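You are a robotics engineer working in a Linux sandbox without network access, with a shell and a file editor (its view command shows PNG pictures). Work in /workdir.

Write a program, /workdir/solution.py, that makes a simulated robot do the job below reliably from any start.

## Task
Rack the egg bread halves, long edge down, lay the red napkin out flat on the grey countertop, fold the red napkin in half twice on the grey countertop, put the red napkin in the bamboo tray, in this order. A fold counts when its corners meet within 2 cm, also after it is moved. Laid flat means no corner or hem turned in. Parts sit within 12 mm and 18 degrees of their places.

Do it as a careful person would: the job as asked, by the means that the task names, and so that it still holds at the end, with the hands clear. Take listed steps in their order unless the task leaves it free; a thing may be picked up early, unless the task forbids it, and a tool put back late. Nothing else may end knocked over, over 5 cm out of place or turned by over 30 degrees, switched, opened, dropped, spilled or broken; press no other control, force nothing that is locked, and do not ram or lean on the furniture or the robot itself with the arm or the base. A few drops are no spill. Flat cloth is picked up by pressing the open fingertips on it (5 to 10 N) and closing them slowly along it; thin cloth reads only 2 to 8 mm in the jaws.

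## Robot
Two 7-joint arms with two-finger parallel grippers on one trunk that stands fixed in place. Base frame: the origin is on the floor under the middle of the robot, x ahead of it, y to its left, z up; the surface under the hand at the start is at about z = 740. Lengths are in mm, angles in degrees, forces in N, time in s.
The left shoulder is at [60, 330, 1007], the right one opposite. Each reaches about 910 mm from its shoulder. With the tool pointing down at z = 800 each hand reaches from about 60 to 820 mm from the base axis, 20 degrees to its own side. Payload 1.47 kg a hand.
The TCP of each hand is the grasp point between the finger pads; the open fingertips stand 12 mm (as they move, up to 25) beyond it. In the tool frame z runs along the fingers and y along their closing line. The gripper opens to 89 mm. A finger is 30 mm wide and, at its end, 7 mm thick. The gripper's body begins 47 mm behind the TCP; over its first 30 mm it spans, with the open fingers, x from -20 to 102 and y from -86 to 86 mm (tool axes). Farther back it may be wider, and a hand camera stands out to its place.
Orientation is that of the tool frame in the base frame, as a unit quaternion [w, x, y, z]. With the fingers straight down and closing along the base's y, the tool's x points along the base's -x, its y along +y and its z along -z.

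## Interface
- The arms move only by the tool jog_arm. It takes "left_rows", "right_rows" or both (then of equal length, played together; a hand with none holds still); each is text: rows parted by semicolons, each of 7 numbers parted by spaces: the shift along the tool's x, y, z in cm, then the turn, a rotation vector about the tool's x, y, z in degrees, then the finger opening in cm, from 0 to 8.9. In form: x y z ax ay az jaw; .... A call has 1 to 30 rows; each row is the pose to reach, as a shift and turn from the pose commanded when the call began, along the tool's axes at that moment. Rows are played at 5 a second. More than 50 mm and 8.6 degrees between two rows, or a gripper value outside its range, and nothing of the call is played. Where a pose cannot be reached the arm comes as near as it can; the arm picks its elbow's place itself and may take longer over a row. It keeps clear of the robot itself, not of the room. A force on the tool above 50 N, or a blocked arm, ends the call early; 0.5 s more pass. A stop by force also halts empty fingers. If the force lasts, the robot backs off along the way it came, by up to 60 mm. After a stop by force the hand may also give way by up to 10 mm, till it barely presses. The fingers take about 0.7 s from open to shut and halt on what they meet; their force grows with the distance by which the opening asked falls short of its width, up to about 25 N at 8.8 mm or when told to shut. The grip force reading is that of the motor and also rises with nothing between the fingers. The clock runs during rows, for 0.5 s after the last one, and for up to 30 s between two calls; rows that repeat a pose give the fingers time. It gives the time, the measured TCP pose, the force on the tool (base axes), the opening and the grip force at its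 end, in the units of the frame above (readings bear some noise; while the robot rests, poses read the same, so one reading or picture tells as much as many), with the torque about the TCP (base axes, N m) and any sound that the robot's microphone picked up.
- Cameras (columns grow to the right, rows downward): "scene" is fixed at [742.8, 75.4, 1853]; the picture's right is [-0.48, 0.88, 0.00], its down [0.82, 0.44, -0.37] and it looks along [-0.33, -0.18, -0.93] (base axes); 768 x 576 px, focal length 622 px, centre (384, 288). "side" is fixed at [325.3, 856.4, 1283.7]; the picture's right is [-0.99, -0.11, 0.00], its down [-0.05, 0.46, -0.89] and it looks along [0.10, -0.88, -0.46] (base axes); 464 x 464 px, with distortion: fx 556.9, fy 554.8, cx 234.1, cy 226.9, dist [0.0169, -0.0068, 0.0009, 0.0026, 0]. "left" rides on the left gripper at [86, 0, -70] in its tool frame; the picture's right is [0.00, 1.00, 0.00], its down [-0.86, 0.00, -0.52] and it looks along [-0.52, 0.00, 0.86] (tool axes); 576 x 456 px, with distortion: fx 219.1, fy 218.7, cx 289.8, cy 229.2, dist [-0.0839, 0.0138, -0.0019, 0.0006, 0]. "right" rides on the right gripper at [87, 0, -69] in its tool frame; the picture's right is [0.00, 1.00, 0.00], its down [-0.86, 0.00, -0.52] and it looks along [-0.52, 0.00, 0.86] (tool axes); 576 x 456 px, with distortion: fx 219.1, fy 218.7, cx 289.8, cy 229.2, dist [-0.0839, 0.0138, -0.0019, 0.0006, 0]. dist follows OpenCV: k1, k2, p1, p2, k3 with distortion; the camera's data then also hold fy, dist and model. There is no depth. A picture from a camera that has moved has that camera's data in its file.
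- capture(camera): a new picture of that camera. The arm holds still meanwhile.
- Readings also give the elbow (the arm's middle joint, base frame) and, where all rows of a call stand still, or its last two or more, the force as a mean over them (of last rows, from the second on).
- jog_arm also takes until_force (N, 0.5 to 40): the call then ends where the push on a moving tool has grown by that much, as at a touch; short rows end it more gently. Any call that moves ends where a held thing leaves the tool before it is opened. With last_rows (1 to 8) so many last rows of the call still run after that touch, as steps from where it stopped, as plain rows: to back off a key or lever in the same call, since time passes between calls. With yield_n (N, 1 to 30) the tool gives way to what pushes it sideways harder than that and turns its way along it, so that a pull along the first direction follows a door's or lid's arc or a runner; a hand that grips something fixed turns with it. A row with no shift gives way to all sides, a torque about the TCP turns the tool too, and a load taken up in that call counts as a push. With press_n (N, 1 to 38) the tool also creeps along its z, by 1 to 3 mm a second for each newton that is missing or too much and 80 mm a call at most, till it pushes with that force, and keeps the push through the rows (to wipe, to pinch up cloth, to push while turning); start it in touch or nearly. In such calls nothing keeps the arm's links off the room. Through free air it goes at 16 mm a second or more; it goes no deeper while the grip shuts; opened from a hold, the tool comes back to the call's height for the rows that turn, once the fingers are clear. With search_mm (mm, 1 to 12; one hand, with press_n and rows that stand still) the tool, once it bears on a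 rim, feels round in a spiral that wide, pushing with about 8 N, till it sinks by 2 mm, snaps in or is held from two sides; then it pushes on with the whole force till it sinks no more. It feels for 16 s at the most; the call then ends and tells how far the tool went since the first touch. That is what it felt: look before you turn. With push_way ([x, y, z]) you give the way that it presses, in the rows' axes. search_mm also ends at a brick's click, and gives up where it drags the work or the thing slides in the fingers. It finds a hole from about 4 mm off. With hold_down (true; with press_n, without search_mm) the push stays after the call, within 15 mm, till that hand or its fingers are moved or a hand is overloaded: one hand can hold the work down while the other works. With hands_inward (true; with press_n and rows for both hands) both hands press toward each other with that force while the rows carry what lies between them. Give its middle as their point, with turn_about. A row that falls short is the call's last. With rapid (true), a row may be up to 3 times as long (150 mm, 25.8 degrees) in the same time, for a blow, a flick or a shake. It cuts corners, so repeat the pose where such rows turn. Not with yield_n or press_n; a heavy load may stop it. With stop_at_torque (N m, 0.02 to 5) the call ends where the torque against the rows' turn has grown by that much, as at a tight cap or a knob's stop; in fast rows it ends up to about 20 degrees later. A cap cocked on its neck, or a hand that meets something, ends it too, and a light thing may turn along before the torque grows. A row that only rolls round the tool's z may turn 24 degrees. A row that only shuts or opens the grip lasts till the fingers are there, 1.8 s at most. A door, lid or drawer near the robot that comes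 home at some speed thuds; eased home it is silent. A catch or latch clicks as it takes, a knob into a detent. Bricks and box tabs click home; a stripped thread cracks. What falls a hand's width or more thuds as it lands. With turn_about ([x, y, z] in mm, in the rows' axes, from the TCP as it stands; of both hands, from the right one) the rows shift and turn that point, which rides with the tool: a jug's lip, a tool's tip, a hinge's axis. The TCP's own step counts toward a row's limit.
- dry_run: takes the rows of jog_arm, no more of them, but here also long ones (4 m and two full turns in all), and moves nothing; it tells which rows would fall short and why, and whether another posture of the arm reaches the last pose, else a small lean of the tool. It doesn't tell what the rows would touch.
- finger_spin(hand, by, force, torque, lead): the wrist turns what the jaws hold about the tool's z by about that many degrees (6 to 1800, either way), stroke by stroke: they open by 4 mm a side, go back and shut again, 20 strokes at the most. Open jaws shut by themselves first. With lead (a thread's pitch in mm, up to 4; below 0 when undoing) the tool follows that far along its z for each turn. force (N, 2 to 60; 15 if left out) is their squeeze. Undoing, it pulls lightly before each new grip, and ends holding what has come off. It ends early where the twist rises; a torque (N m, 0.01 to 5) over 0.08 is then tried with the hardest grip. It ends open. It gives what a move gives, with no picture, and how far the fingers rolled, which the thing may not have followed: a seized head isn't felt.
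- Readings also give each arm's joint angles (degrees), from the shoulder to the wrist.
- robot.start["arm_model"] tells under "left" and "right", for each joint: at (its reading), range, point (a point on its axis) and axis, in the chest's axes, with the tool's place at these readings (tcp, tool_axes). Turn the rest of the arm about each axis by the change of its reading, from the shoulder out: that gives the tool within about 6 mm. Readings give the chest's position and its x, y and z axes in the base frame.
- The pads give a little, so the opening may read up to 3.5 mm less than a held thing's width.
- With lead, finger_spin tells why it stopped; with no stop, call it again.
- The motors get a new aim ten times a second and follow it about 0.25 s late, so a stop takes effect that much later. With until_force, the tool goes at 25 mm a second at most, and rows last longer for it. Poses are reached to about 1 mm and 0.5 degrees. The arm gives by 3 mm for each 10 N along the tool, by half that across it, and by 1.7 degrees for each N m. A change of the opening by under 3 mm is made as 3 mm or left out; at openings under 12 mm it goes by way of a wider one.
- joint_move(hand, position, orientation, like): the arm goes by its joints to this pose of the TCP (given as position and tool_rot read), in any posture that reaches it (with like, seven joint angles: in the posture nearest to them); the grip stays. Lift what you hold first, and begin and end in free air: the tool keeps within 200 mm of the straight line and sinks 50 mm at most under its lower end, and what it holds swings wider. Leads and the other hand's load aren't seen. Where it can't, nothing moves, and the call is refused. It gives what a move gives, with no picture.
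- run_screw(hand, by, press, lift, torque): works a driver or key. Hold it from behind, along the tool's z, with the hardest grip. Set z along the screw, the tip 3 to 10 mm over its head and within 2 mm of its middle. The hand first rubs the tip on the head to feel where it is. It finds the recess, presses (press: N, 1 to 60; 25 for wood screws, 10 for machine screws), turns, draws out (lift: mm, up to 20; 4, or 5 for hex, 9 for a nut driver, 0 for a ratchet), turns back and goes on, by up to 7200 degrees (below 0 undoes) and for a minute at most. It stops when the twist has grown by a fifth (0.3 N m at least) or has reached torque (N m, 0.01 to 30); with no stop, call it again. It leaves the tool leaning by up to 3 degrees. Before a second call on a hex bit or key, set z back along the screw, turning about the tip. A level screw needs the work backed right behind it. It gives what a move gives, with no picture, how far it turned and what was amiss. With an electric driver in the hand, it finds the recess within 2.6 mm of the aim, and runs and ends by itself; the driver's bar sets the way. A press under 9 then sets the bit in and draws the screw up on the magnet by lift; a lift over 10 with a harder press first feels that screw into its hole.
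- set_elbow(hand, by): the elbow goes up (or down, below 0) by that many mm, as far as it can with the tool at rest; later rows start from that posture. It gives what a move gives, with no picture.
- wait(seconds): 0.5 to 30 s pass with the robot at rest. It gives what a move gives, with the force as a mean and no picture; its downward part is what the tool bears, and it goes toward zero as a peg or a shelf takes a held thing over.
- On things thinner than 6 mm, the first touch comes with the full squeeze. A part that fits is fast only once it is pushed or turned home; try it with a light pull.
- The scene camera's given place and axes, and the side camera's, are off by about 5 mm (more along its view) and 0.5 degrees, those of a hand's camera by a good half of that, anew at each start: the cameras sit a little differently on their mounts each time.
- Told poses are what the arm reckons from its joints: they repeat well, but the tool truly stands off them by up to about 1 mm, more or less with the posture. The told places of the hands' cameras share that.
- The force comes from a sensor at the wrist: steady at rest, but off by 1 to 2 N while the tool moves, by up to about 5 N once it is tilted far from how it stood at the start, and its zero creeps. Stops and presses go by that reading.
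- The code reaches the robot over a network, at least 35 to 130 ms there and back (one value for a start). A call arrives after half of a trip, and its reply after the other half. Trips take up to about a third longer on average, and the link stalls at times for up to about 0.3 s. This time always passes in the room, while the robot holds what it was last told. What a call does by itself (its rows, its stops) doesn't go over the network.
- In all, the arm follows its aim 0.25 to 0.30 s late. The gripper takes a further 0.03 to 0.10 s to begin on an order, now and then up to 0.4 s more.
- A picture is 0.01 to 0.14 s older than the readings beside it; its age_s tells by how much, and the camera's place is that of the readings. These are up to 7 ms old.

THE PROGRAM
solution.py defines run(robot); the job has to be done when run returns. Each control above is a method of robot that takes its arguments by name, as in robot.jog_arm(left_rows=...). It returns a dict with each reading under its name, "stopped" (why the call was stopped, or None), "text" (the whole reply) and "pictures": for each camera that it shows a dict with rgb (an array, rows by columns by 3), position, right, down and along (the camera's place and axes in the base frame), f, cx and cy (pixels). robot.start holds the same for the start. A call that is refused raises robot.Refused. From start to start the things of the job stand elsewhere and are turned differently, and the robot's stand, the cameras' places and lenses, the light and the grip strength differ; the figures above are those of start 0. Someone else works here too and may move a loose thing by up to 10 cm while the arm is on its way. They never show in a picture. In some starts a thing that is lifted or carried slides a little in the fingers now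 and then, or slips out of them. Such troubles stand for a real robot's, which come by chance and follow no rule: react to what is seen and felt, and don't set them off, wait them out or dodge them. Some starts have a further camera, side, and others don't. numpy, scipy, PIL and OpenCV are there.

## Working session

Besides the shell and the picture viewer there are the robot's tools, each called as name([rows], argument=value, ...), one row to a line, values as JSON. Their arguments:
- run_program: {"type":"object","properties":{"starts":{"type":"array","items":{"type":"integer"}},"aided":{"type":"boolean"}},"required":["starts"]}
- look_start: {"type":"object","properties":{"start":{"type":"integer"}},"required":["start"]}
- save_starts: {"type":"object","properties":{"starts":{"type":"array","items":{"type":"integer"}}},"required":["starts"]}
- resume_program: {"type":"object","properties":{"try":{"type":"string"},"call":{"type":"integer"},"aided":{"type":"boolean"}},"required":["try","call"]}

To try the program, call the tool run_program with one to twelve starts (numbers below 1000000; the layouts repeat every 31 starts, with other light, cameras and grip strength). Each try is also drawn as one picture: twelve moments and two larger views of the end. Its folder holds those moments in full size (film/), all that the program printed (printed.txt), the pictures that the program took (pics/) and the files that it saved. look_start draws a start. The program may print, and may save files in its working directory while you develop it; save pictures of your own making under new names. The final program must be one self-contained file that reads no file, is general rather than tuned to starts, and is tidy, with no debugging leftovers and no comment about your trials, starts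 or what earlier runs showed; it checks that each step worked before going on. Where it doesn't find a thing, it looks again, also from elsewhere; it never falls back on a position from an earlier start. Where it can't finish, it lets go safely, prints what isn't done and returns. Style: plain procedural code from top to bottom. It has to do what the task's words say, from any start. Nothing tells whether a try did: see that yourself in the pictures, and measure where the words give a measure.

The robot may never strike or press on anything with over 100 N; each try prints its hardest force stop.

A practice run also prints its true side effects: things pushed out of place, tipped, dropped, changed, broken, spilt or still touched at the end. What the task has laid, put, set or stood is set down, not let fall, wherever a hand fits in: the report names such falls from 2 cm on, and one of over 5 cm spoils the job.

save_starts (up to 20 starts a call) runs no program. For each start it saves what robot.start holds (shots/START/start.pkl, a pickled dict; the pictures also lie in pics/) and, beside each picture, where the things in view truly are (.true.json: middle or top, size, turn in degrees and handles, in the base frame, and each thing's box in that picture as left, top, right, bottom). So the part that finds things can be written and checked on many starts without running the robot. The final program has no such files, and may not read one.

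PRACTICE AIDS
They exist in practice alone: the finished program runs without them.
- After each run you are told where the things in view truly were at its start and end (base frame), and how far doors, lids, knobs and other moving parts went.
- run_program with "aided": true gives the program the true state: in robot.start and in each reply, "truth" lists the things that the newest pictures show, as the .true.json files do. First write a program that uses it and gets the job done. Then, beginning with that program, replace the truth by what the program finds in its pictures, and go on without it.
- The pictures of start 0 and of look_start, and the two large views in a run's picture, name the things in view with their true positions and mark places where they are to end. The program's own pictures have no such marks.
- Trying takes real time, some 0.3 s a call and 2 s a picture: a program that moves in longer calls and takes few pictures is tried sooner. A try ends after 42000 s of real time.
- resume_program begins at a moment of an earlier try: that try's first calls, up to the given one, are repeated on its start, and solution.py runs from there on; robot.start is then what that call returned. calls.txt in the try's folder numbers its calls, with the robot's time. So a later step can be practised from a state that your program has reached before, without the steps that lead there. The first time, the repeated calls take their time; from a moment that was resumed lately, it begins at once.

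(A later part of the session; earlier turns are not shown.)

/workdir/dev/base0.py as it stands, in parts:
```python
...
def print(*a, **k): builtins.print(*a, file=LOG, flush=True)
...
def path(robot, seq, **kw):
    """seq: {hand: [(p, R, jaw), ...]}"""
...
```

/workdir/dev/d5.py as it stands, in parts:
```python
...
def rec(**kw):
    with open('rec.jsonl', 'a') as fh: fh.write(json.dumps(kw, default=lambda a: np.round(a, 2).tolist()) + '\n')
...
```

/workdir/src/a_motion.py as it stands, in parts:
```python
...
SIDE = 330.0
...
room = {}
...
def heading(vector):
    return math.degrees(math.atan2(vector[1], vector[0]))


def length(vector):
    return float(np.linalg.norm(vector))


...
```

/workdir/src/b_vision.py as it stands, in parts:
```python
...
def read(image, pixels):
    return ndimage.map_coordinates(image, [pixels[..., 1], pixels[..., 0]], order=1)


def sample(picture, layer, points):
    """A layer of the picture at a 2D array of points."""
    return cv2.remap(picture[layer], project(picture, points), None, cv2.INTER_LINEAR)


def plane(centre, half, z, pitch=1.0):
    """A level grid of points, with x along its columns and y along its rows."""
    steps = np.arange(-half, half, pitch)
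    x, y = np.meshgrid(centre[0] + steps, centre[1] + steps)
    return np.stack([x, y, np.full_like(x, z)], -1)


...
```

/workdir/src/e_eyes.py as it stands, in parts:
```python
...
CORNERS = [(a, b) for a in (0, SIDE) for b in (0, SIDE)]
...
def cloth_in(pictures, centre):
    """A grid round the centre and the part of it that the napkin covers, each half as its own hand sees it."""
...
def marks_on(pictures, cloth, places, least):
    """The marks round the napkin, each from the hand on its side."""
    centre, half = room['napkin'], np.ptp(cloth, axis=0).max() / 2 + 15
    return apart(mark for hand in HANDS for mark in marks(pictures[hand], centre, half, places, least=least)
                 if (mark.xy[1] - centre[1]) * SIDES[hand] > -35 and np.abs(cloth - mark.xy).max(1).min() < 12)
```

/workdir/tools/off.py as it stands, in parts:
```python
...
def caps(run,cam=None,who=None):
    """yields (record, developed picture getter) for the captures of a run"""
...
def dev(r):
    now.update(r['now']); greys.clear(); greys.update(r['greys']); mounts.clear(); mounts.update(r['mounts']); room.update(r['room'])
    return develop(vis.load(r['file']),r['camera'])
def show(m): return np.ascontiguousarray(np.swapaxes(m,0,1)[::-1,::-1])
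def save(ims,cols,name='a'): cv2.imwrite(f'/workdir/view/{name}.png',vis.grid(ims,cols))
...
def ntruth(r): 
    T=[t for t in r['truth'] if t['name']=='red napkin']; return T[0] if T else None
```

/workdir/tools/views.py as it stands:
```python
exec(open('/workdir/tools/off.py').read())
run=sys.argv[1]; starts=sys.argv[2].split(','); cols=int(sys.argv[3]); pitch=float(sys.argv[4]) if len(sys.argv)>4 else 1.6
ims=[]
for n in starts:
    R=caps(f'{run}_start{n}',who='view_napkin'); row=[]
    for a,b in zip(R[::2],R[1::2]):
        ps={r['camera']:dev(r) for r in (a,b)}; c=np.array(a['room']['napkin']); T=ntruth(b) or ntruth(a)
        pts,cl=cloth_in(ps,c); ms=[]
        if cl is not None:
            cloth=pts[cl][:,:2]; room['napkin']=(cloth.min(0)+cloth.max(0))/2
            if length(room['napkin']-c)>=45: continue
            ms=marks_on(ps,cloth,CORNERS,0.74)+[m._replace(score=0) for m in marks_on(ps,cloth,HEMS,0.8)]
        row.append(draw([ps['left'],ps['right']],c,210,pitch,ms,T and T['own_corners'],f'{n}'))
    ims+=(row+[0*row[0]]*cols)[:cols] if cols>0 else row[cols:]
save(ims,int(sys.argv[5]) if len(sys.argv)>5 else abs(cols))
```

```bash
cd /workdir; for d in runs/029_start{33,34,36,38,41,45,47,56}; do echo "== $d"; grep -E "aim|  M |grips" $d/printed.txt | tail -9 | cut -c1-100 | tr '\n' ';'; echo; done; cat runs/030_start36/printed.txt | tail -12; cat dev/b2.py; grep -c . runs/029_start36/log.txt; tail -32 runs/029_start36/log.txt | cut -c1-200
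```

```text
== runs/029_start33
  aim right (0.9, [2.0, 2.0]);  aim left (0.9, [1.0, -0.0]);  grips 2.0 2.0;  aim left (0.9, [4.0, -2.0]);  M 11 50 2.0;  aim left (0.88, [-1.0, 1.0]);  M 6 50 2.0;  aim left (0.87, [-3.0, 2.0]);  M 17 50 4.8;
== runs/029_start34
  aim right (0.9, [-2.0, 1.0]);  aim left (0.89, [1.0, -1.0]);  grips 2.0 2.0;  aim left (0.75, [6.0, 0.0]);  M 6 50 2.0;  aim left (0.82, [0.0, 4.0]);  M 11 44 2.0;  aim left (0.83, [-2.0, 5.0]);  M 17 50 2.4;
== runs/029_start36
  grips 2.1 2.1;  aim right (0.9, [3.0, 1.0]);  aim left (0.87, [0.0, -5.0]);  grips 2.1 2.1;  aim left (0.89, [1.0, 1.0]);  M 17 50 3.9;
== runs/029_start38
  grips 2.0 4.0;  grips 2.0 2.0;  aim right (0.91, [0.0, -0.0]);  aim left (0.9, [-2.0, -3.0]);  grips 2.0 2.0;  aim left (0.89, [-2.0, 0.0]);  M 11 50 2.8;
== runs/029_start41
  grips 2.1 2.1;  grips 2.1 2.1;  aim right (0.92, [1.0, 1.0]);  aim left (0.86, [-1.0, 1.0]);  grips 2.1 2.1;  aim left (0.89, [0.0, -1.0]);  M 6 50 2.3;  aim left (0.86, [-0.0, -1.0]);  M 11 44 2.7;
== runs/029_start45
  grips 2.9 1.5;  grips 2.0 2.0;  grips 2.0 3.5;  aim right (0.92, [2.0, 0.0]);  aim left (0.87, [1.0, -3.0]);  grips 2.0 2.0;  aim left (0.89, [-4.0, -0.0]);  M 17 50 2.9;
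== runs/029_start47
  grips 4.3 1.9;  grips 4.3 1.9;  grips 1.6 1.9;  grips 1.9 1.9;  aim right (0.92, [-1.0, -0.0]);  aim left (0.89, [-1.0, -2.0]);  grips 1.9 1.9;  aim left (0.89, [-3.0, 0.0]);  M 11 50 2.8;
== runs/029_start56
  grips 2.4 2.9;  grips 1.9 1.9;  grips 1.9 1.9;  aim right (0.9, [-2.0, 2.0]);  aim left (0.89, [1.0, 2.0]);  grips 1.9 1.9;  aim left [];
quarter 171 170 true 17 [[564,47,742],[563,55,741],[564,54,743],[567,38,741]]
  edge 3.6
  tray [2. 1.] 0 0.72
  hang 3.6 [[532,-87,809],[531,-78,806],[541,-73,812],[535,-100,809]]
    [[-122, 64, 6], [-125, 54, -1], [-123, 64, 9], [-118, 77, 11]]
    [[-132, 79, 4], [-137, 72, 0], [-136, 79, 10], [-126, 86, 9]]
    [[-106, 81, 7], [-106, 74, 20], [-103, 79, 17], [-101, 85, 1]]
    [[-78, 80, 2], [-84, 74, 2], [-78, 78, 4], [-72, 84, 1]]
TRAY 16 [[295,-376,747],[289,-382,747],[295,-378,749],[301,-372,746]] [3. 1.] 759.0

def true_slot(slot):
    r = TRUTH['toast rack']; yaw = room['rack'][1] + wrap(r['yaw'] - room['rack'][1], 180)
    seat = spot(np.array(r['centre'][:2]) + unit(yaw + 90) * SLOTS[slot], 771)
    t = min(TRUTH['breads'], key=lambda t: length(np.array(t['centre']) - seat))
    return *((np.array(t['centre']) - seat) @ level(yaw)).round().astype(int).tolist(), t['tilt']
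def main(robot):
    survey(robot)
    say(rack_breads(robot))
110
67 988s t=135.9 fold_again jog  |l [388,-80,780] y180 l-23,-20 F[-0.3,0.7,-0.1] j26.1/0.1 q7=-92 |r [511,-80,778] y-0 l-4,-20 F[0.5,0.4,-0.4] j26.1/0.1 q7=-2
68 999s t=138.1 together jog  |l [389,-110,900] y180 l-22,-10 F[-0.3,0.6,-0.3] j26.1/0.0 q7=-100 |r [511,-110,890] y0 l-3,-10 F[0.3,0.2,-0.1] j26.1/0.1 q7=17
69 1005s t=140.5 fold_again jog  |l [370,60,940] y-140 l-0,0 F[-0.6,0.7,-0.1] j26.1/0.0 q7=-99 |r [532,-110,920] y0 l0,-0 F[0.4,0.3,-0.2] j26.1/0.0 q7=26
70 1008s t=141.9 view_napkin jog  |l [370,60,940] y-140 l0,1 F[-0.4,0.5,-0.1] j87.6/0.1 q7=-99
71 1021s t=147.0 view_napkin joi hand=left |l [460,83,935] y90 l-0,-0 F[-0.5,0.5,0.0] j87.6/0.0 q7=122
72 1024s t=148.2 view_napkin jog  |r [532,-110,920] y0 l0,-0 F[0.5,0.3,-0.3] j87.6/0.0 q7=26
73 1029s t=150.9 view_napkin joi hand=right |r [460,-87,935] y-90 l-0,0 F[0.6,0.3,0.0] j87.6/0.1 q7=122
74 1031s t=None view_napkin cap camera=left nap [[564,47,742],[563,55,741],[564,54,743],[567,38,741]] 0.26
75 1032s t=None view_napkin cap camera=right nap [[564,47,742],[563,55,741],[564,54,743],[567,38,741]] 0.26
## quarter 171 171 true 17 [[564,47,742],[563,55,741],[564,54,743],[567,38,741]]
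76 1034s t=152.0 stand_aside jog  |l [460,83,935] y90 l-0,-0 F[-0.5,0.5,0.0] j87.6/0.1 q7=122
77 1043s t=155.7 stand_aside joi hand=left |l [360,480,979] y0 l-0,0 F[-0.3,0.4,0.1] j87.6/0.0 q7=-26
78 1051s t=158.2 put_in_tray joi hand=right |r [464,-102,900] y-7 l0,-0 F[0.2,0.3,0.1] j87.6/0.1 q7=36
79 1053s t=159.2 take_edge jog  |r [464,-99,824] y-7 l-0,0 F[0.3,0.7,-0.1] j33.6/0.1 q7=39
80 1060s t=160.4 take_edge jog  |r [463,-100,772] y-7 l0,-0 F[0.5,0.5,0.1] j33.6/0.0 q7=40
81 1071s t=161.6 take_edge jog press_n=6 |r [464,-99,767] y-7 l-0,-0 F[-0.8,0.4,5.1] j33.6/0.1 q7=40
82 1106s t=164.2 take_edge jog press_n=6 |r [467,-85,767] y-7 l-0,-0 F[-0.3,-1.3,5.7] j4.5/18.7 q7=42
83 1132s t=165.7 take_edge jog  |r [466,-85,768] y-7 l-0,0 F[0.5,0.2,0.6] j3.9/18.0 q7=42
##   edge 3.9
84 1182s t=168.9 put_in_tray jog  |r [469,-66,990] y-7 l0,-0 F[0.3,0.5,-0.3] j3.9/18.4 q7=40
85 1184s t=None put_in_tray cap camera=scene nap [[530,-87,807],[528,-79,804],[538,-78,812],[532,-96,808]] 0.06
86 1256s t=174.5 put_in_tray jog  |r [336,-389,990] y89 l12,-0 F[0.8,0.2,-0.4] j3.9/18.4 q7=-89
87 1258s t=None put_in_tray cap camera=right nap [[341,-340,803],[332,-341,802],[330,-332,811],[360,-328,808]] 0.07
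##   tray [2. 1.] 0 0.64
##   hang 3.9 [[530,-87,807],[528,-79,804],[538,-78,812],[532,-96,808]]
88 1291s t=177.1 put_in_tray jog  |r [287,-456,951] y90 l12,-0 F[0.8,0.4,-0.3] j3.9/17.6 q7=-97
89 1348s t=181.5 put_in_tray jog  |r [452,-458,782] y89 l20,-0 F[0.6,0.5,0.2] j3.9/18.0 q7=-110
90 1362s t=182.7 put_in_tray jog  |r [451,-458,783] y89 l20,-0 F[0.1,0.6,0.1] j26.1/0.0 q7=-110
91 1376s t=185.7 put_in_tray jog  |r [372,-418,930] y89 l0,-0 F[0.7,0.2,-0.1] j87.6/0.1 q7=-92
92 1377s t=None put_in_tray cap camera=right nap [[315,-387,746],[314,-387,746],[304,-382,746],[357,-393,746]] 0.23
93 1378s t=None put_in_tray cap camera=scene nap [[315,-387,746],[314,-387,746],[304,-382,746],[357,-393,746]] 0.23
## TRAY 54 [[315,-387,746],[314,-387,746],[304,-382,746],[357,-393,746]] [ 7. -6.] 778.0
```

```bash
cd /workdir; cat > /tmp/flatstat.py <<'E'
exec(open('/workdir/tools/off.py').read())
out=[]
for d in sorted(glob.glob('/workdir/runs/03[12]_start*')):
    run=os.path.basename(d); R=caps(run,who='view_napkin')
    for a,b in zip(R[::2],R[1::2]):
        T=ntruth(b) or ntruth(a)
        if not T or T['lies_open']<0.9: continue
        ps={r['camera']:dev(r) for r in (a,b)}; c=np.array(a['room']['napkin'])
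        pts,cl=cloth_in(ps,c); cloth=pts[cl][:,:2]; room['napkin']=(cloth.min(0)+cloth.max(0))/2
        if length(room['napkin']-c)>=45: continue
        ms=marks_on(ps,cloth,CORNERS,0.66)[:4]
        C=np.array(T['own_corners'],float); ts=sorted(length(p-q) for p,q in itertools.combinations(C,2))
        ms=sorted(ms,key=lambda m:heading(m.xy-room['napkin']))
        sides=[length(e.xy-s.xy) for s,e in zip(ms,ms[1:]+ms[:1])] if len(ms)==4 else [0]
        out.append((run,b['n'],T['lies_open'],T['top_z'],min(ts[:4]),min(ts[4:]),C[:,2].max(),min([m.score for m in ms]) if len(ms)==4 else 0,min(sides),max(sides),4*len(cloth)/SIDE**2))
pickle.dump(out,open('/tmp/flatstat.pkl','wb'))
for o in sorted(out,key=lambda o:-o[7]):
    if o[7]>0.66: print(o[0][2:3],o[0][9:],o[1],*[round(float(v),2) for v in o[2:]])
E
time python3 /tmp/flatstat.py
```

```text
2 43 34 0.98 746.0 331.01 466.0 743.0 0.89 329.13 338.02 1.0
1 40 163 0.9 749.0 266.1 424.72 745.0 0.88 300.06 338.01 0.93
2 43 76 1.0 747.0 333.06 470.24 743.0 0.88 328.08 340.0 1.02
2 39 156 1.0 746.0 335.07 473.18 743.0 0.88 334.05 338.02 1.03
2 46 114 0.98 746.0 335.01 471.66 743.0 0.88 332.59 342.29 1.03
2 43 160 0.99 747.0 334.01 470.94 743.0 0.88 330.46 338.31 1.02
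1 47 138 1.0 747.0 334.07 470.97 743.0 0.88 331.7 340.18 1.02
2 46 135 1.0 746.0 333.0 471.64 743.0 0.88 331.38 340.21 1.03
1 44 116 1.0 747.0 332.01 468.11 741.0 0.88 332.0 340.3 1.02
2 48 174 1.0 746.0 331.5 467.79 744.0 0.87 328.89 334.38 1.01
2 39 113 1.0 746.0 334.1 471.79 742.0 0.87 332.86 340.0 1.03
2 33 156 0.98 746.0 333.02 473.07 744.0 0.87 331.22 338.3 1.02
2 39 50 1.0 748.0 330.04 465.29 748.0 0.87 331.23 336.51 1.01
1 47 117 0.97 752.0 318.08 465.28 746.0 0.87 318.31 339.82 1.0
2 39 135 1.0 746.0 335.04 473.08 742.0 0.87 334.01 340.0 1.03
2 58 70 1.0 746.0 331.0 469.57 741.0 0.87 334.02 340.19 1.03
2 43 139 0.99 747.0 334.01 471.01 742.0 0.87 332.91 338.02 1.02
2 58 91 1.0 746.0 332.01 468.83 741.0 0.87 333.03 338.29 1.02
2 43 55 0.98 747.0 332.06 468.13 743.0 0.87 330.29 339.97 1.02
2 43 118 1.0 746.0 333.01 470.95 743.0 0.87 333.03 338.29 1.02
2 46 93 0.99 746.0 331.13 470.27 743.0 0.87 330.23 340.02 1.03
1 43 34 0.96 746.0 328.03 461.76 745.0 0.87 328.02 336.0 1.0
2 42 114 0.98 746.0 334.01 472.35 742.0 0.86 332.22 340.6 1.03
2 51 128 0.99 747.0 331.06 468.12 744.0 0.86 328.08 340.2 1.02
2 43 97 0.98 748.0 334.0 470.25 743.0 0.86 330.33 340.21 1.02
2 32 153 0.99 748.0 332.04 470.29 741.0 0.86 332.01 340.31 1.02
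2 51 107 1.0 747.0 329.01 468.11 743.0 0.86 329.35 336.0 1.02
2 32 174 1.0 746.0 335.07 471.79 741.0 0.86 332.92 340.42 1.03
2 58 49 0.98 748.0 331.02 466.18 741.0 0.86 332.79 340.03 1.02
2 32 132 1.0 746.0 333.04 465.49 741.0 0.86 330.93 338.2 1.02
2 48 153 1.0 747.0 332.04 468.83 745.0 0.86 332.05 334.0 1.01
2 40 164 0.98 747.0 331.01 472.42 742.0 0.86 334.01 338.0 1.03
2 46 72 0.98 749.0 327.08 463.17 743.0 0.86 325.18 338.0 1.01
2 42 136 1.0 746.0 333.01 471.68 742.0 0.86 335.35 338.21 1.03
2 48 132 0.99 748.0 327.89 466.72 744.0 0.86 328.15 334.48 1.01
1 33 51 0.98 753.0 322.14 461.77 744.0 0.86 319.04 335.48 0.98
2 46 156 1.0 747.0 332.02 470.23 744.0 0.86 331.65 342.12 1.03
2 51 149 1.0 747.0 329.3 466.83 743.0 0.86 328.61 339.41 1.02
2 58 133 1.0 747.0 333.0 470.24 741.0 0.86 336.0 336.02 1.03
1 43 76 0.98 746.0 332.01 470.94 743.0 0.85 334.01 338.01 1.02
2 58 154 1.0 747.0 334.0 470.94 741.0 0.85 333.23 340.0 1.03
2 33 135 0.98 746.0 333.02 473.07 743.0 0.85 332.0 338.01 1.02
2 58 112 0.99 746.0 333.0 470.27 741.0 0.85 333.54 340.6 1.03
2 42 158 0.99 748.0 330.55 469.33 743.0 0.85 330.99 337.9 1.02
2 51 170 0.99 748.0 332.01 466.73 744.0 0.85 332.05 338.01 1.02
1 44 175 0.99 747.0 325.0 463.25 741.0 0.85 328.01 335.94 1.01
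2 42 72 1.0 746.0 332.04 469.55 742.0 0.85 330.9 340.09 1.03
2 58 28 0.97 745.0 330.01 461.9 743.0 0.85 330.22 334.05 1.01
1 56 75 0.97 749.0 329.26 465.45 744.0 0.85 326.9 338.07 1.01
2 42 93 0.99 747.0 333.29 470.46 742.0 0.85 330.9 338.3 1.03
1 42 100 0.94 765.0 291.3 438.69 743.0 0.84 294.94 337.98 0.97
1 56 167 0.97 755.0 313.71 458.76 743.0 0.84 316.95 337.07 1.0
2 33 51 0.93 758.0 263.13 421.25 743.0 0.84 295.31 336.21 0.93
2 33 114 1.0 748.0 326.74 469.4 742.0 0.84 330.32 335.02 1.01
1 44 94 0.96 755.0 322.35 461.14 742.0 0.84 318.71 339.72 0.99
1 42 79 1.0 747.0 327.3 466.91 742.0 0.84 334.29 336.29 1.02
2 37 133 0.99 747.0 334.0 472.35 741.0 0.84 334.0 336.01 1.02
1 44 72 1.0 747.0 333.01 469.52 741.0 0.83 331.13 338.02 1.02
2 48 111 1.0 748.0 332.1 469.54 746.0 0.83 332.05 334.05 1.01
1 51 107 0.98 749.0 324.08 462.46 741.0 0.83 328.05 338.0 1.01
1 39 82 0.95 761.0 269.08 422.61 747.0 0.83 302.11 335.7 0.98
2 33 104 0.98 757.0 293.0 439.05 742.0 0.82 310.8 336.75 0.99
1 44 50 0.99 747.0 329.05 464.61 741.0 0.82 330.02 338.01 1.01
2 37 49 0.99 746.0 332.02 469.52 742.0 0.82 327.19 334.97 1.01
2 39 92 1.0 747.0 330.01 470.95 741.0 0.82 332.01 340.0 1.02
2 40 143 0.99 748.0 327.54 467.89 742.0 0.82 328.66 337.59 1.01
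2 48 90 0.98 751.0 323.39 465.7 751.0 0.81 324.95 334.15 0.99
1 56 125 0.98 749.0 330.15 468.21 749.0 0.81 332.15 336.11 1.01
1 51 86 0.96 752.0 309.03 451.37 748.0 0.81 315.4 333.06 0.98
2 37 70 0.99 747.0 333.3 469.73 742.0 0.8 330.36 337.76 1.02
2 40 133 0.98 746.0 333.03 470.25 746.0 0.8 330.0 336.05 1.02
2 33 73 0.97 760.0 268.99 418.63 742.0 0.8 303.35 338.1 0.97
2 37 154 1.0 747.0 333.25 469.69 741.0 0.79 330.69 337.77 1.02
2 37 112 0.99 747.0 334.01 472.35 741.0 0.79 334.01 336.01 1.02
1 43 149 0.99 751.0 323.05 466.73 748.0 0.79 326.95 339.84 1.02
2 48 69 0.93 759.0 292.47 449.09 759.0 0.79 286.21 334.73 0.94
1 39 126 0.92 770.0 275.22 403.94 742.0 0.79 283.41 336.24 0.94
1 47 96 0.98 752.0 322.26 465.45 746.0 0.78 323.1 338.12 1.0
1 37 85 0.98 749.0 329.04 464.08 741.0 0.78 330.15 335.5 1.0
2 40 49 0.99 747.0 329.04 467.4 747.0 0.78 326.69 340.01 1.01
2 40 28 0.98 749.0 327.11 463.18 749.0 0.78 329.22 336.01 1.01
1 37 28 0.95 757.0 326.27 462.46 754.0 0.78 318.16 337.0 0.98
2 33 177 0.99 751.0 321.01 466.08 744.0 0.78 328.02 337.68 1.0
1 39 148 0.91 761.0 254.33 400.37 742.0 0.78 290.03 338.33 0.93
2 33 94 0.97 756.0 294.06 444.05 742.0 0.77 308.92 340.8 1.0
2 51 191 1.0 750.0 326.04 467.45 747.0 0.77 333.18 340.02 1.03
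2 40 70 0.98 747.0 331.04 469.53 747.0 0.77 334.0 338.01 1.02
2 37 28 0.98 746.0 332.0 468.11 741.0 0.77 330.05 336.01 1.0
1 37 114 0.96 769.0 318.08 464.57 741.0 0.77 314.89 336.54 0.97
2 40 91 0.98 747.0 332.04 470.23 747.0 0.76 332.01 336.01 1.02
2 40 112 0.98 747.0 331.04 468.81 746.0 0.76 331.29 339.89 1.02
2 39 71 0.95 762.0 276.07 427.39 741.0 0.76 296.87 339.25 0.97
1 39 169 0.98 748.0 327.0 465.98 741.0 0.76 331.12 338.23 1.03
1 37 135 0.99 746.0 316.84 447.61 742.0 0.75 136.01 476.64 1.03
2 48 49 0.96 761.0 319.83 453.82 761.0 0.75 314.12 331.21 0.97
1 37 57 0.97 756.0 327.44 460.48 754.0 0.75 320.0 335.03 0.99
1 43 55 0.93 760.0 272.26 423.89 743.0 0.74 299.12 341.21 0.96
1 42 57 0.93 761.0 274.09 430.85 743.0 0.74 297.26 336.1 0.96
1 47 52 0.96 751.0 323.19 458.51 751.0 0.74 322.81 335.46 1.0
1 40 142 0.96 759.0 268.69 409.44 746.0 0.74 304.42 338.01 0.98
2 37 91 1.0 747.0 333.02 472.36 741.0 0.74 332.05 336.01 1.01
1 39 104 0.97 751.0 270.73 407.26 743.0 0.73 294.01 339.38 1.0
1 35 71 0.93 764.0 264.37 384.76 744.0 0.73 222.04 340.11 0.97
1 40 50 0.97 750.0 325.08 463.89 743.0 0.73 326.02 338.0 1.0
1 47 159 0.94 757.0 319.31 450.84 756.0 0.73 327.42 337.97 0.98
1 32 50 0.95 752.0 291.6 406.0 749.0 0.72 290.02 335.45 0.99
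1 35 151 0.95 753.0 289.22 420.83 752.0 0.72 290.49 335.93 1.02
1 37 156 0.94 765.0 275.09 427.79 741.0 0.72 134.37 458.24 0.98
1 40 121 0.93 758.0 297.24 429.67 746.0 0.72 313.52 340.07 0.97
1 37 177 0.96 753.0 314.25 439.97 745.0 0.72 317.5 333.49 0.99
2 42 50 0.94 762.0 244.97 398.5 742.0 0.71 271.2 338.74 0.96
1 32 72 0.94 757.0 278.73 362.94 746.0 0.71 55.61 472.09 0.98
1 40 100 0.98 755.0 317.7 448.69 752.0 0.71 326.74 334.15 1.01
2 32 101 0.98 751.0 299.04 417.66 741.0 0.71 298.01 338.14 1.01
1 40 28 0.9 770.0 264.88 386.93 742.0 0.71 251.24 335.88 0.93
1 56 104 0.97 754.0 324.27 462.5 754.0 0.71 66.0 462.5 0.98
2 32 111 0.98 753.0 296.47 412.66 741.0 0.71 301.4 333.18 1.01
2 35 71 0.99 750.0 310.42 446.21 747.0 0.7 330.74 342.91 1.03
1 51 173 0.92 762.0 284.05 426.16 762.0 0.7 287.67 338.62 0.95
1 56 53 0.93 763.0 275.12 430.02 743.0 0.7 299.26 336.76 0.96
2 35 156 1.0 751.0 329.25 463.27 751.0 0.7 330.46 342.73 1.04
1 43 180 0.98 753.0 326.21 462.82 749.0 0.69 202.16 355.23 1.0
2 48 59 0.96 758.0 320.31 455.06 758.0 0.69 321.22 327.5 0.97
1 42 158 0.98 757.0 308.93 452.98 741.0 0.69 69.66 475.27 1.01
1 42 128 0.97 755.0 313.85 453.42 743.0 0.69 222.63 352.75 1.0
2 32 70 0.95 758.0 238.31 369.67 742.0 0.69 98.02 410.12 0.97
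1 42 36 0.91 764.0 260.23 424.48 747.0 0.69 112.07 455.69 0.93
2 35 135 1.0 748.0 331.18 464.69 748.0 0.69 332.22 339.77 1.03
2 32 91 0.99 749.0 299.87 419.58 742.0 0.69 298.93 338.14 1.02
1 40 72 0.95 760.0 306.02 432.06 742.0 0.69 112.07 400.5 0.97
2 46 50 0.96 755.0 292.25 434.42 743.0 0.69 251.37 339.8 0.99
1 44 153 0.97 761.0 292.43 420.1 741.0 0.69 136.01 393.45 0.99
2 35 50 0.94 764.0 276.07 422.02 742.0 0.68 112.02 465.7 0.96
2 32 49 0.91 763.0 275.52 398.44 743.0 0.68 86.08 447.43 0.94
2 35 92 0.99 747.0 314.13 443.45 741.0 0.68 102.08 476.69 1.03
1 47 74 0.98 751.0 317.27 456.2 751.0 0.68 100.0 468.28 1.0
2 32 28 0.9 761.0 269.11 370.31 745.0 0.68 130.06 457.62 0.92
1 35 174 0.95 754.0 291.39 420.3 750.0 0.68 141.38 444.39 0.99
2 35 114 0.99 754.0 317.72 452.13 745.0 0.68 119.24 478.08 1.02
1 35 92 0.95 752.0 285.57 410.22 745.0 0.68 22.0 465.29 0.99
1 35 49 0.96 753.0 303.05 422.17 746.0 0.68 232.14 349.82 1.0
1 35 28 0.94 755.0 298.72 415.64 748.0 0.68 94.91 460.58 0.97
real	4m19.704s
user	4m18.392s
sys	0m0.552s
```

```bash
cd /workdir; tail -qn1 runs/032_*/printed.txt | cut -c1-200; python3 tools/views.py 032 35 8 1.1 4; python3 - <<'E'
import json
for l in open('/workdir/runs/032_start35/rec.jsonl'):
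    r=json.loads(l); print(r['n'],r['way'],r['corners'],r['lean'],r['inward'],r['open'],r['flat'],r['scores'],[[int(v) for v in p] for p in r['after']])
E
```

```text
0.32 +1 0.9 -2 0.91 +1 0.95 -2 0.99 WT 0.98 WT 0.98 +2 1.0F -2 0.99F +2 1.0F
0.36 +1 0.79 -2 0.93 +2 0.97 -2 0.97 WT 0.98 WT 1.0F +2 0.98F -2 0.98F +2 0.99
0.33 +1 0.83 -2 0.94 +2 0.99 -2 0.99 +1 0.99 +2 1.0 +2 1.0
0.38 +2 0.98 +2 0.99F -2 0.99F +2 1.0 +2 0.99 +2 0.99F -2 1.0
0.3 +1 0.61 -2 1.0F +2 0.95 -2 1.0F +2 1.0F -2 1.0F +2 1.0F
0.34 +2 0.98 +2 0.99 +2 0.98 +2 0.98 +2 0.98 +2 0.98F WT 0.99F -2 0.98F
0.34 +2 0.82 -2 0.94 +2 1.0F -2 0.99F +2 0.98F -2 1.0F +2 0.99F
0.35 +2 0.98F -2 0.98F +2 1.0F -2 0.98F +2 1.0F -2 0.99F +2 0.99F
0.35 +1 0.55 +2 0.96 -2 0.98F +2 0.99F -2 0.98F +2 1.0F -2 1.0F
0.31 +1 0.61 -2 0.96 WT 0.96 WT 0.93 +2 0.98F -2 1.0F +2 0.99F -2 1.0F +2 1.0F
0.24 +1 0.69 -1 0.81 WT 0.84 WT 0.85 WT 0.84 +2 1.0F -2 0.99F +2 1.0F -2 0.99F +2 1.0
0.31 +2 0.97F -2 0.98F +2 1.0F -2 1.0F +2 0.99F -2 1.0F +2 1.0F
1 1 1 48 30 0.83 False [0.88, 0.87, 0.58, 0.0] [[-153, -86, 7], [-48, 223, 0], [173, 153, 0], [149, -145, 0]]
2 -1 2 25 0 0.94 False [0.57, 0.9, 0.85, 0.8] [[-160, -112, 0], [-166, 164, 1], [166, 156, 0], [150, -168, 0]]
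3 1 2 25 0 0.99 False [0.72, 0.88, 0.84, 0.0] [[-166, -166, 6], [-168, 168, 1], [163, 168, 0], [144, -151, 0]]
4 -1 2 48 30 0.99 False [0.85, 0.65, 0.9, 0.0] [[165, -173, 0], [-164, -166, 0], [-163, 167, 0], [156, 141, 0]]
5 1 1 48 30 0.99 False [0.87, 0.64, 0.94, 0.78] [[161, -168, 1], [-171, -136, 4], [-147, 195, 0], [169, 162, 0]]
6 1 2 25 30 1.0 False [0.88, 0.68, 0.88, 0.84] [[164, -169, 1], [-168, -156, 7], [-165, 178, 0], [166, 167, 0]]
7 1 2 25 30 1.0 False [0.87, 0.7, 0.89, 0.87] [[162, -168, 1], [-167, -159, 10], [-168, 176, 0], [162, 167, 0]]
```

View /workdir/view/a.png

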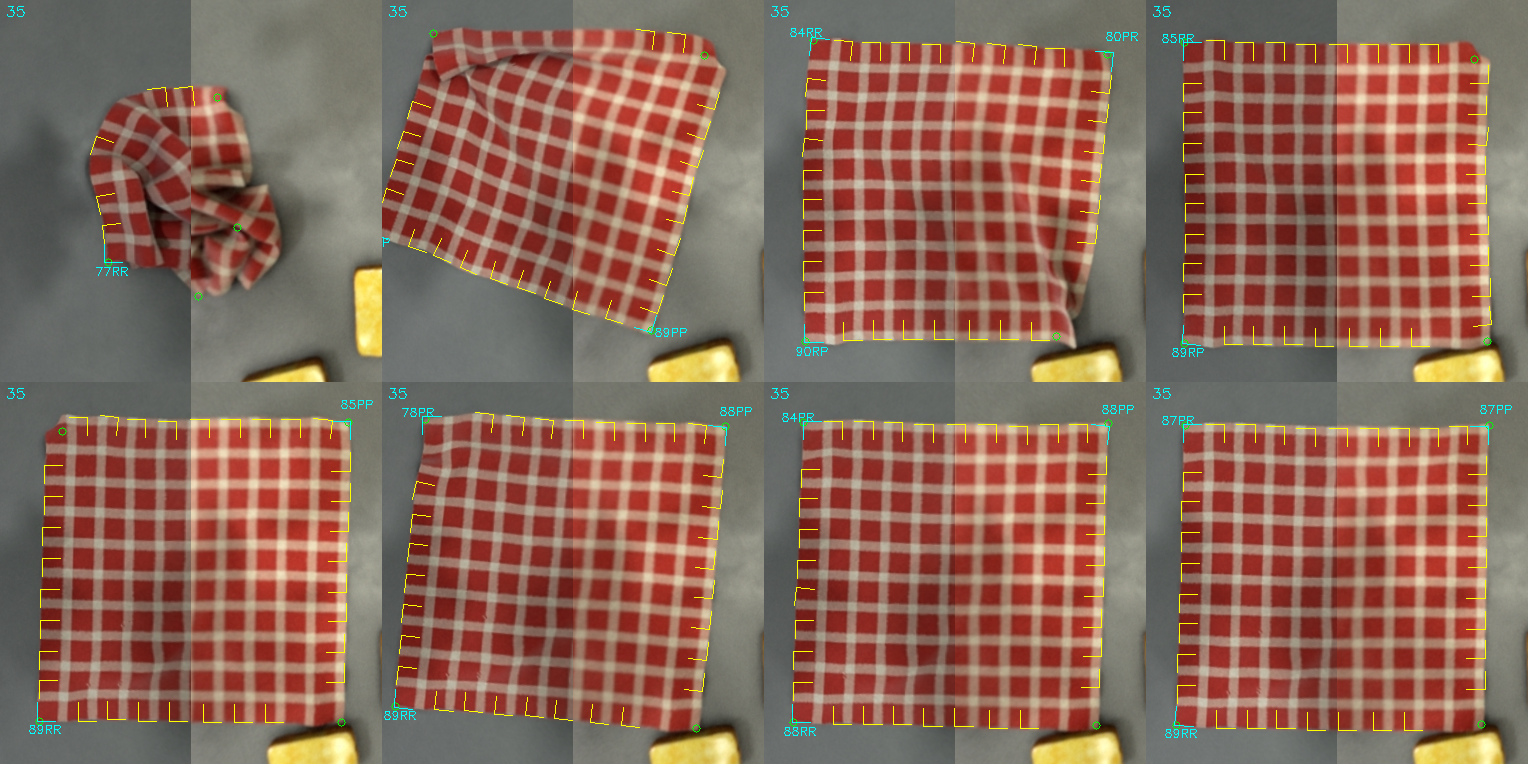

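```bash
cd /workdir; cat > /tmp/tr.py <<'E'
exec(open('/workdir/tools/off.py').read())
ims=[]
for run in ['030_start36','029_start33','029_start38','029_start41','029_start45']:
    R=[r for r in caps(run,cam='right',who='put_in_tray')]
    r=R[-1]; p=dev(r); m,yaw=room['tray']
    P=plane(m,150,748,1.0)
    rgb=sample(p,'rgb',P); seen=sample(p,'seen',P); w=sample(p,'warm',P)
    ims+=[show((rgb*(0.4+0.6*seen[...,None])).astype(np.uint8))[:,:,::-1].copy(), show(np.repeat((255*w).astype(np.uint8)[...,None],3,-1))]
save(ims[::2]+ims[1::2],5)
E
python3 /tmp/tr.py
```

```text
(no output)
```

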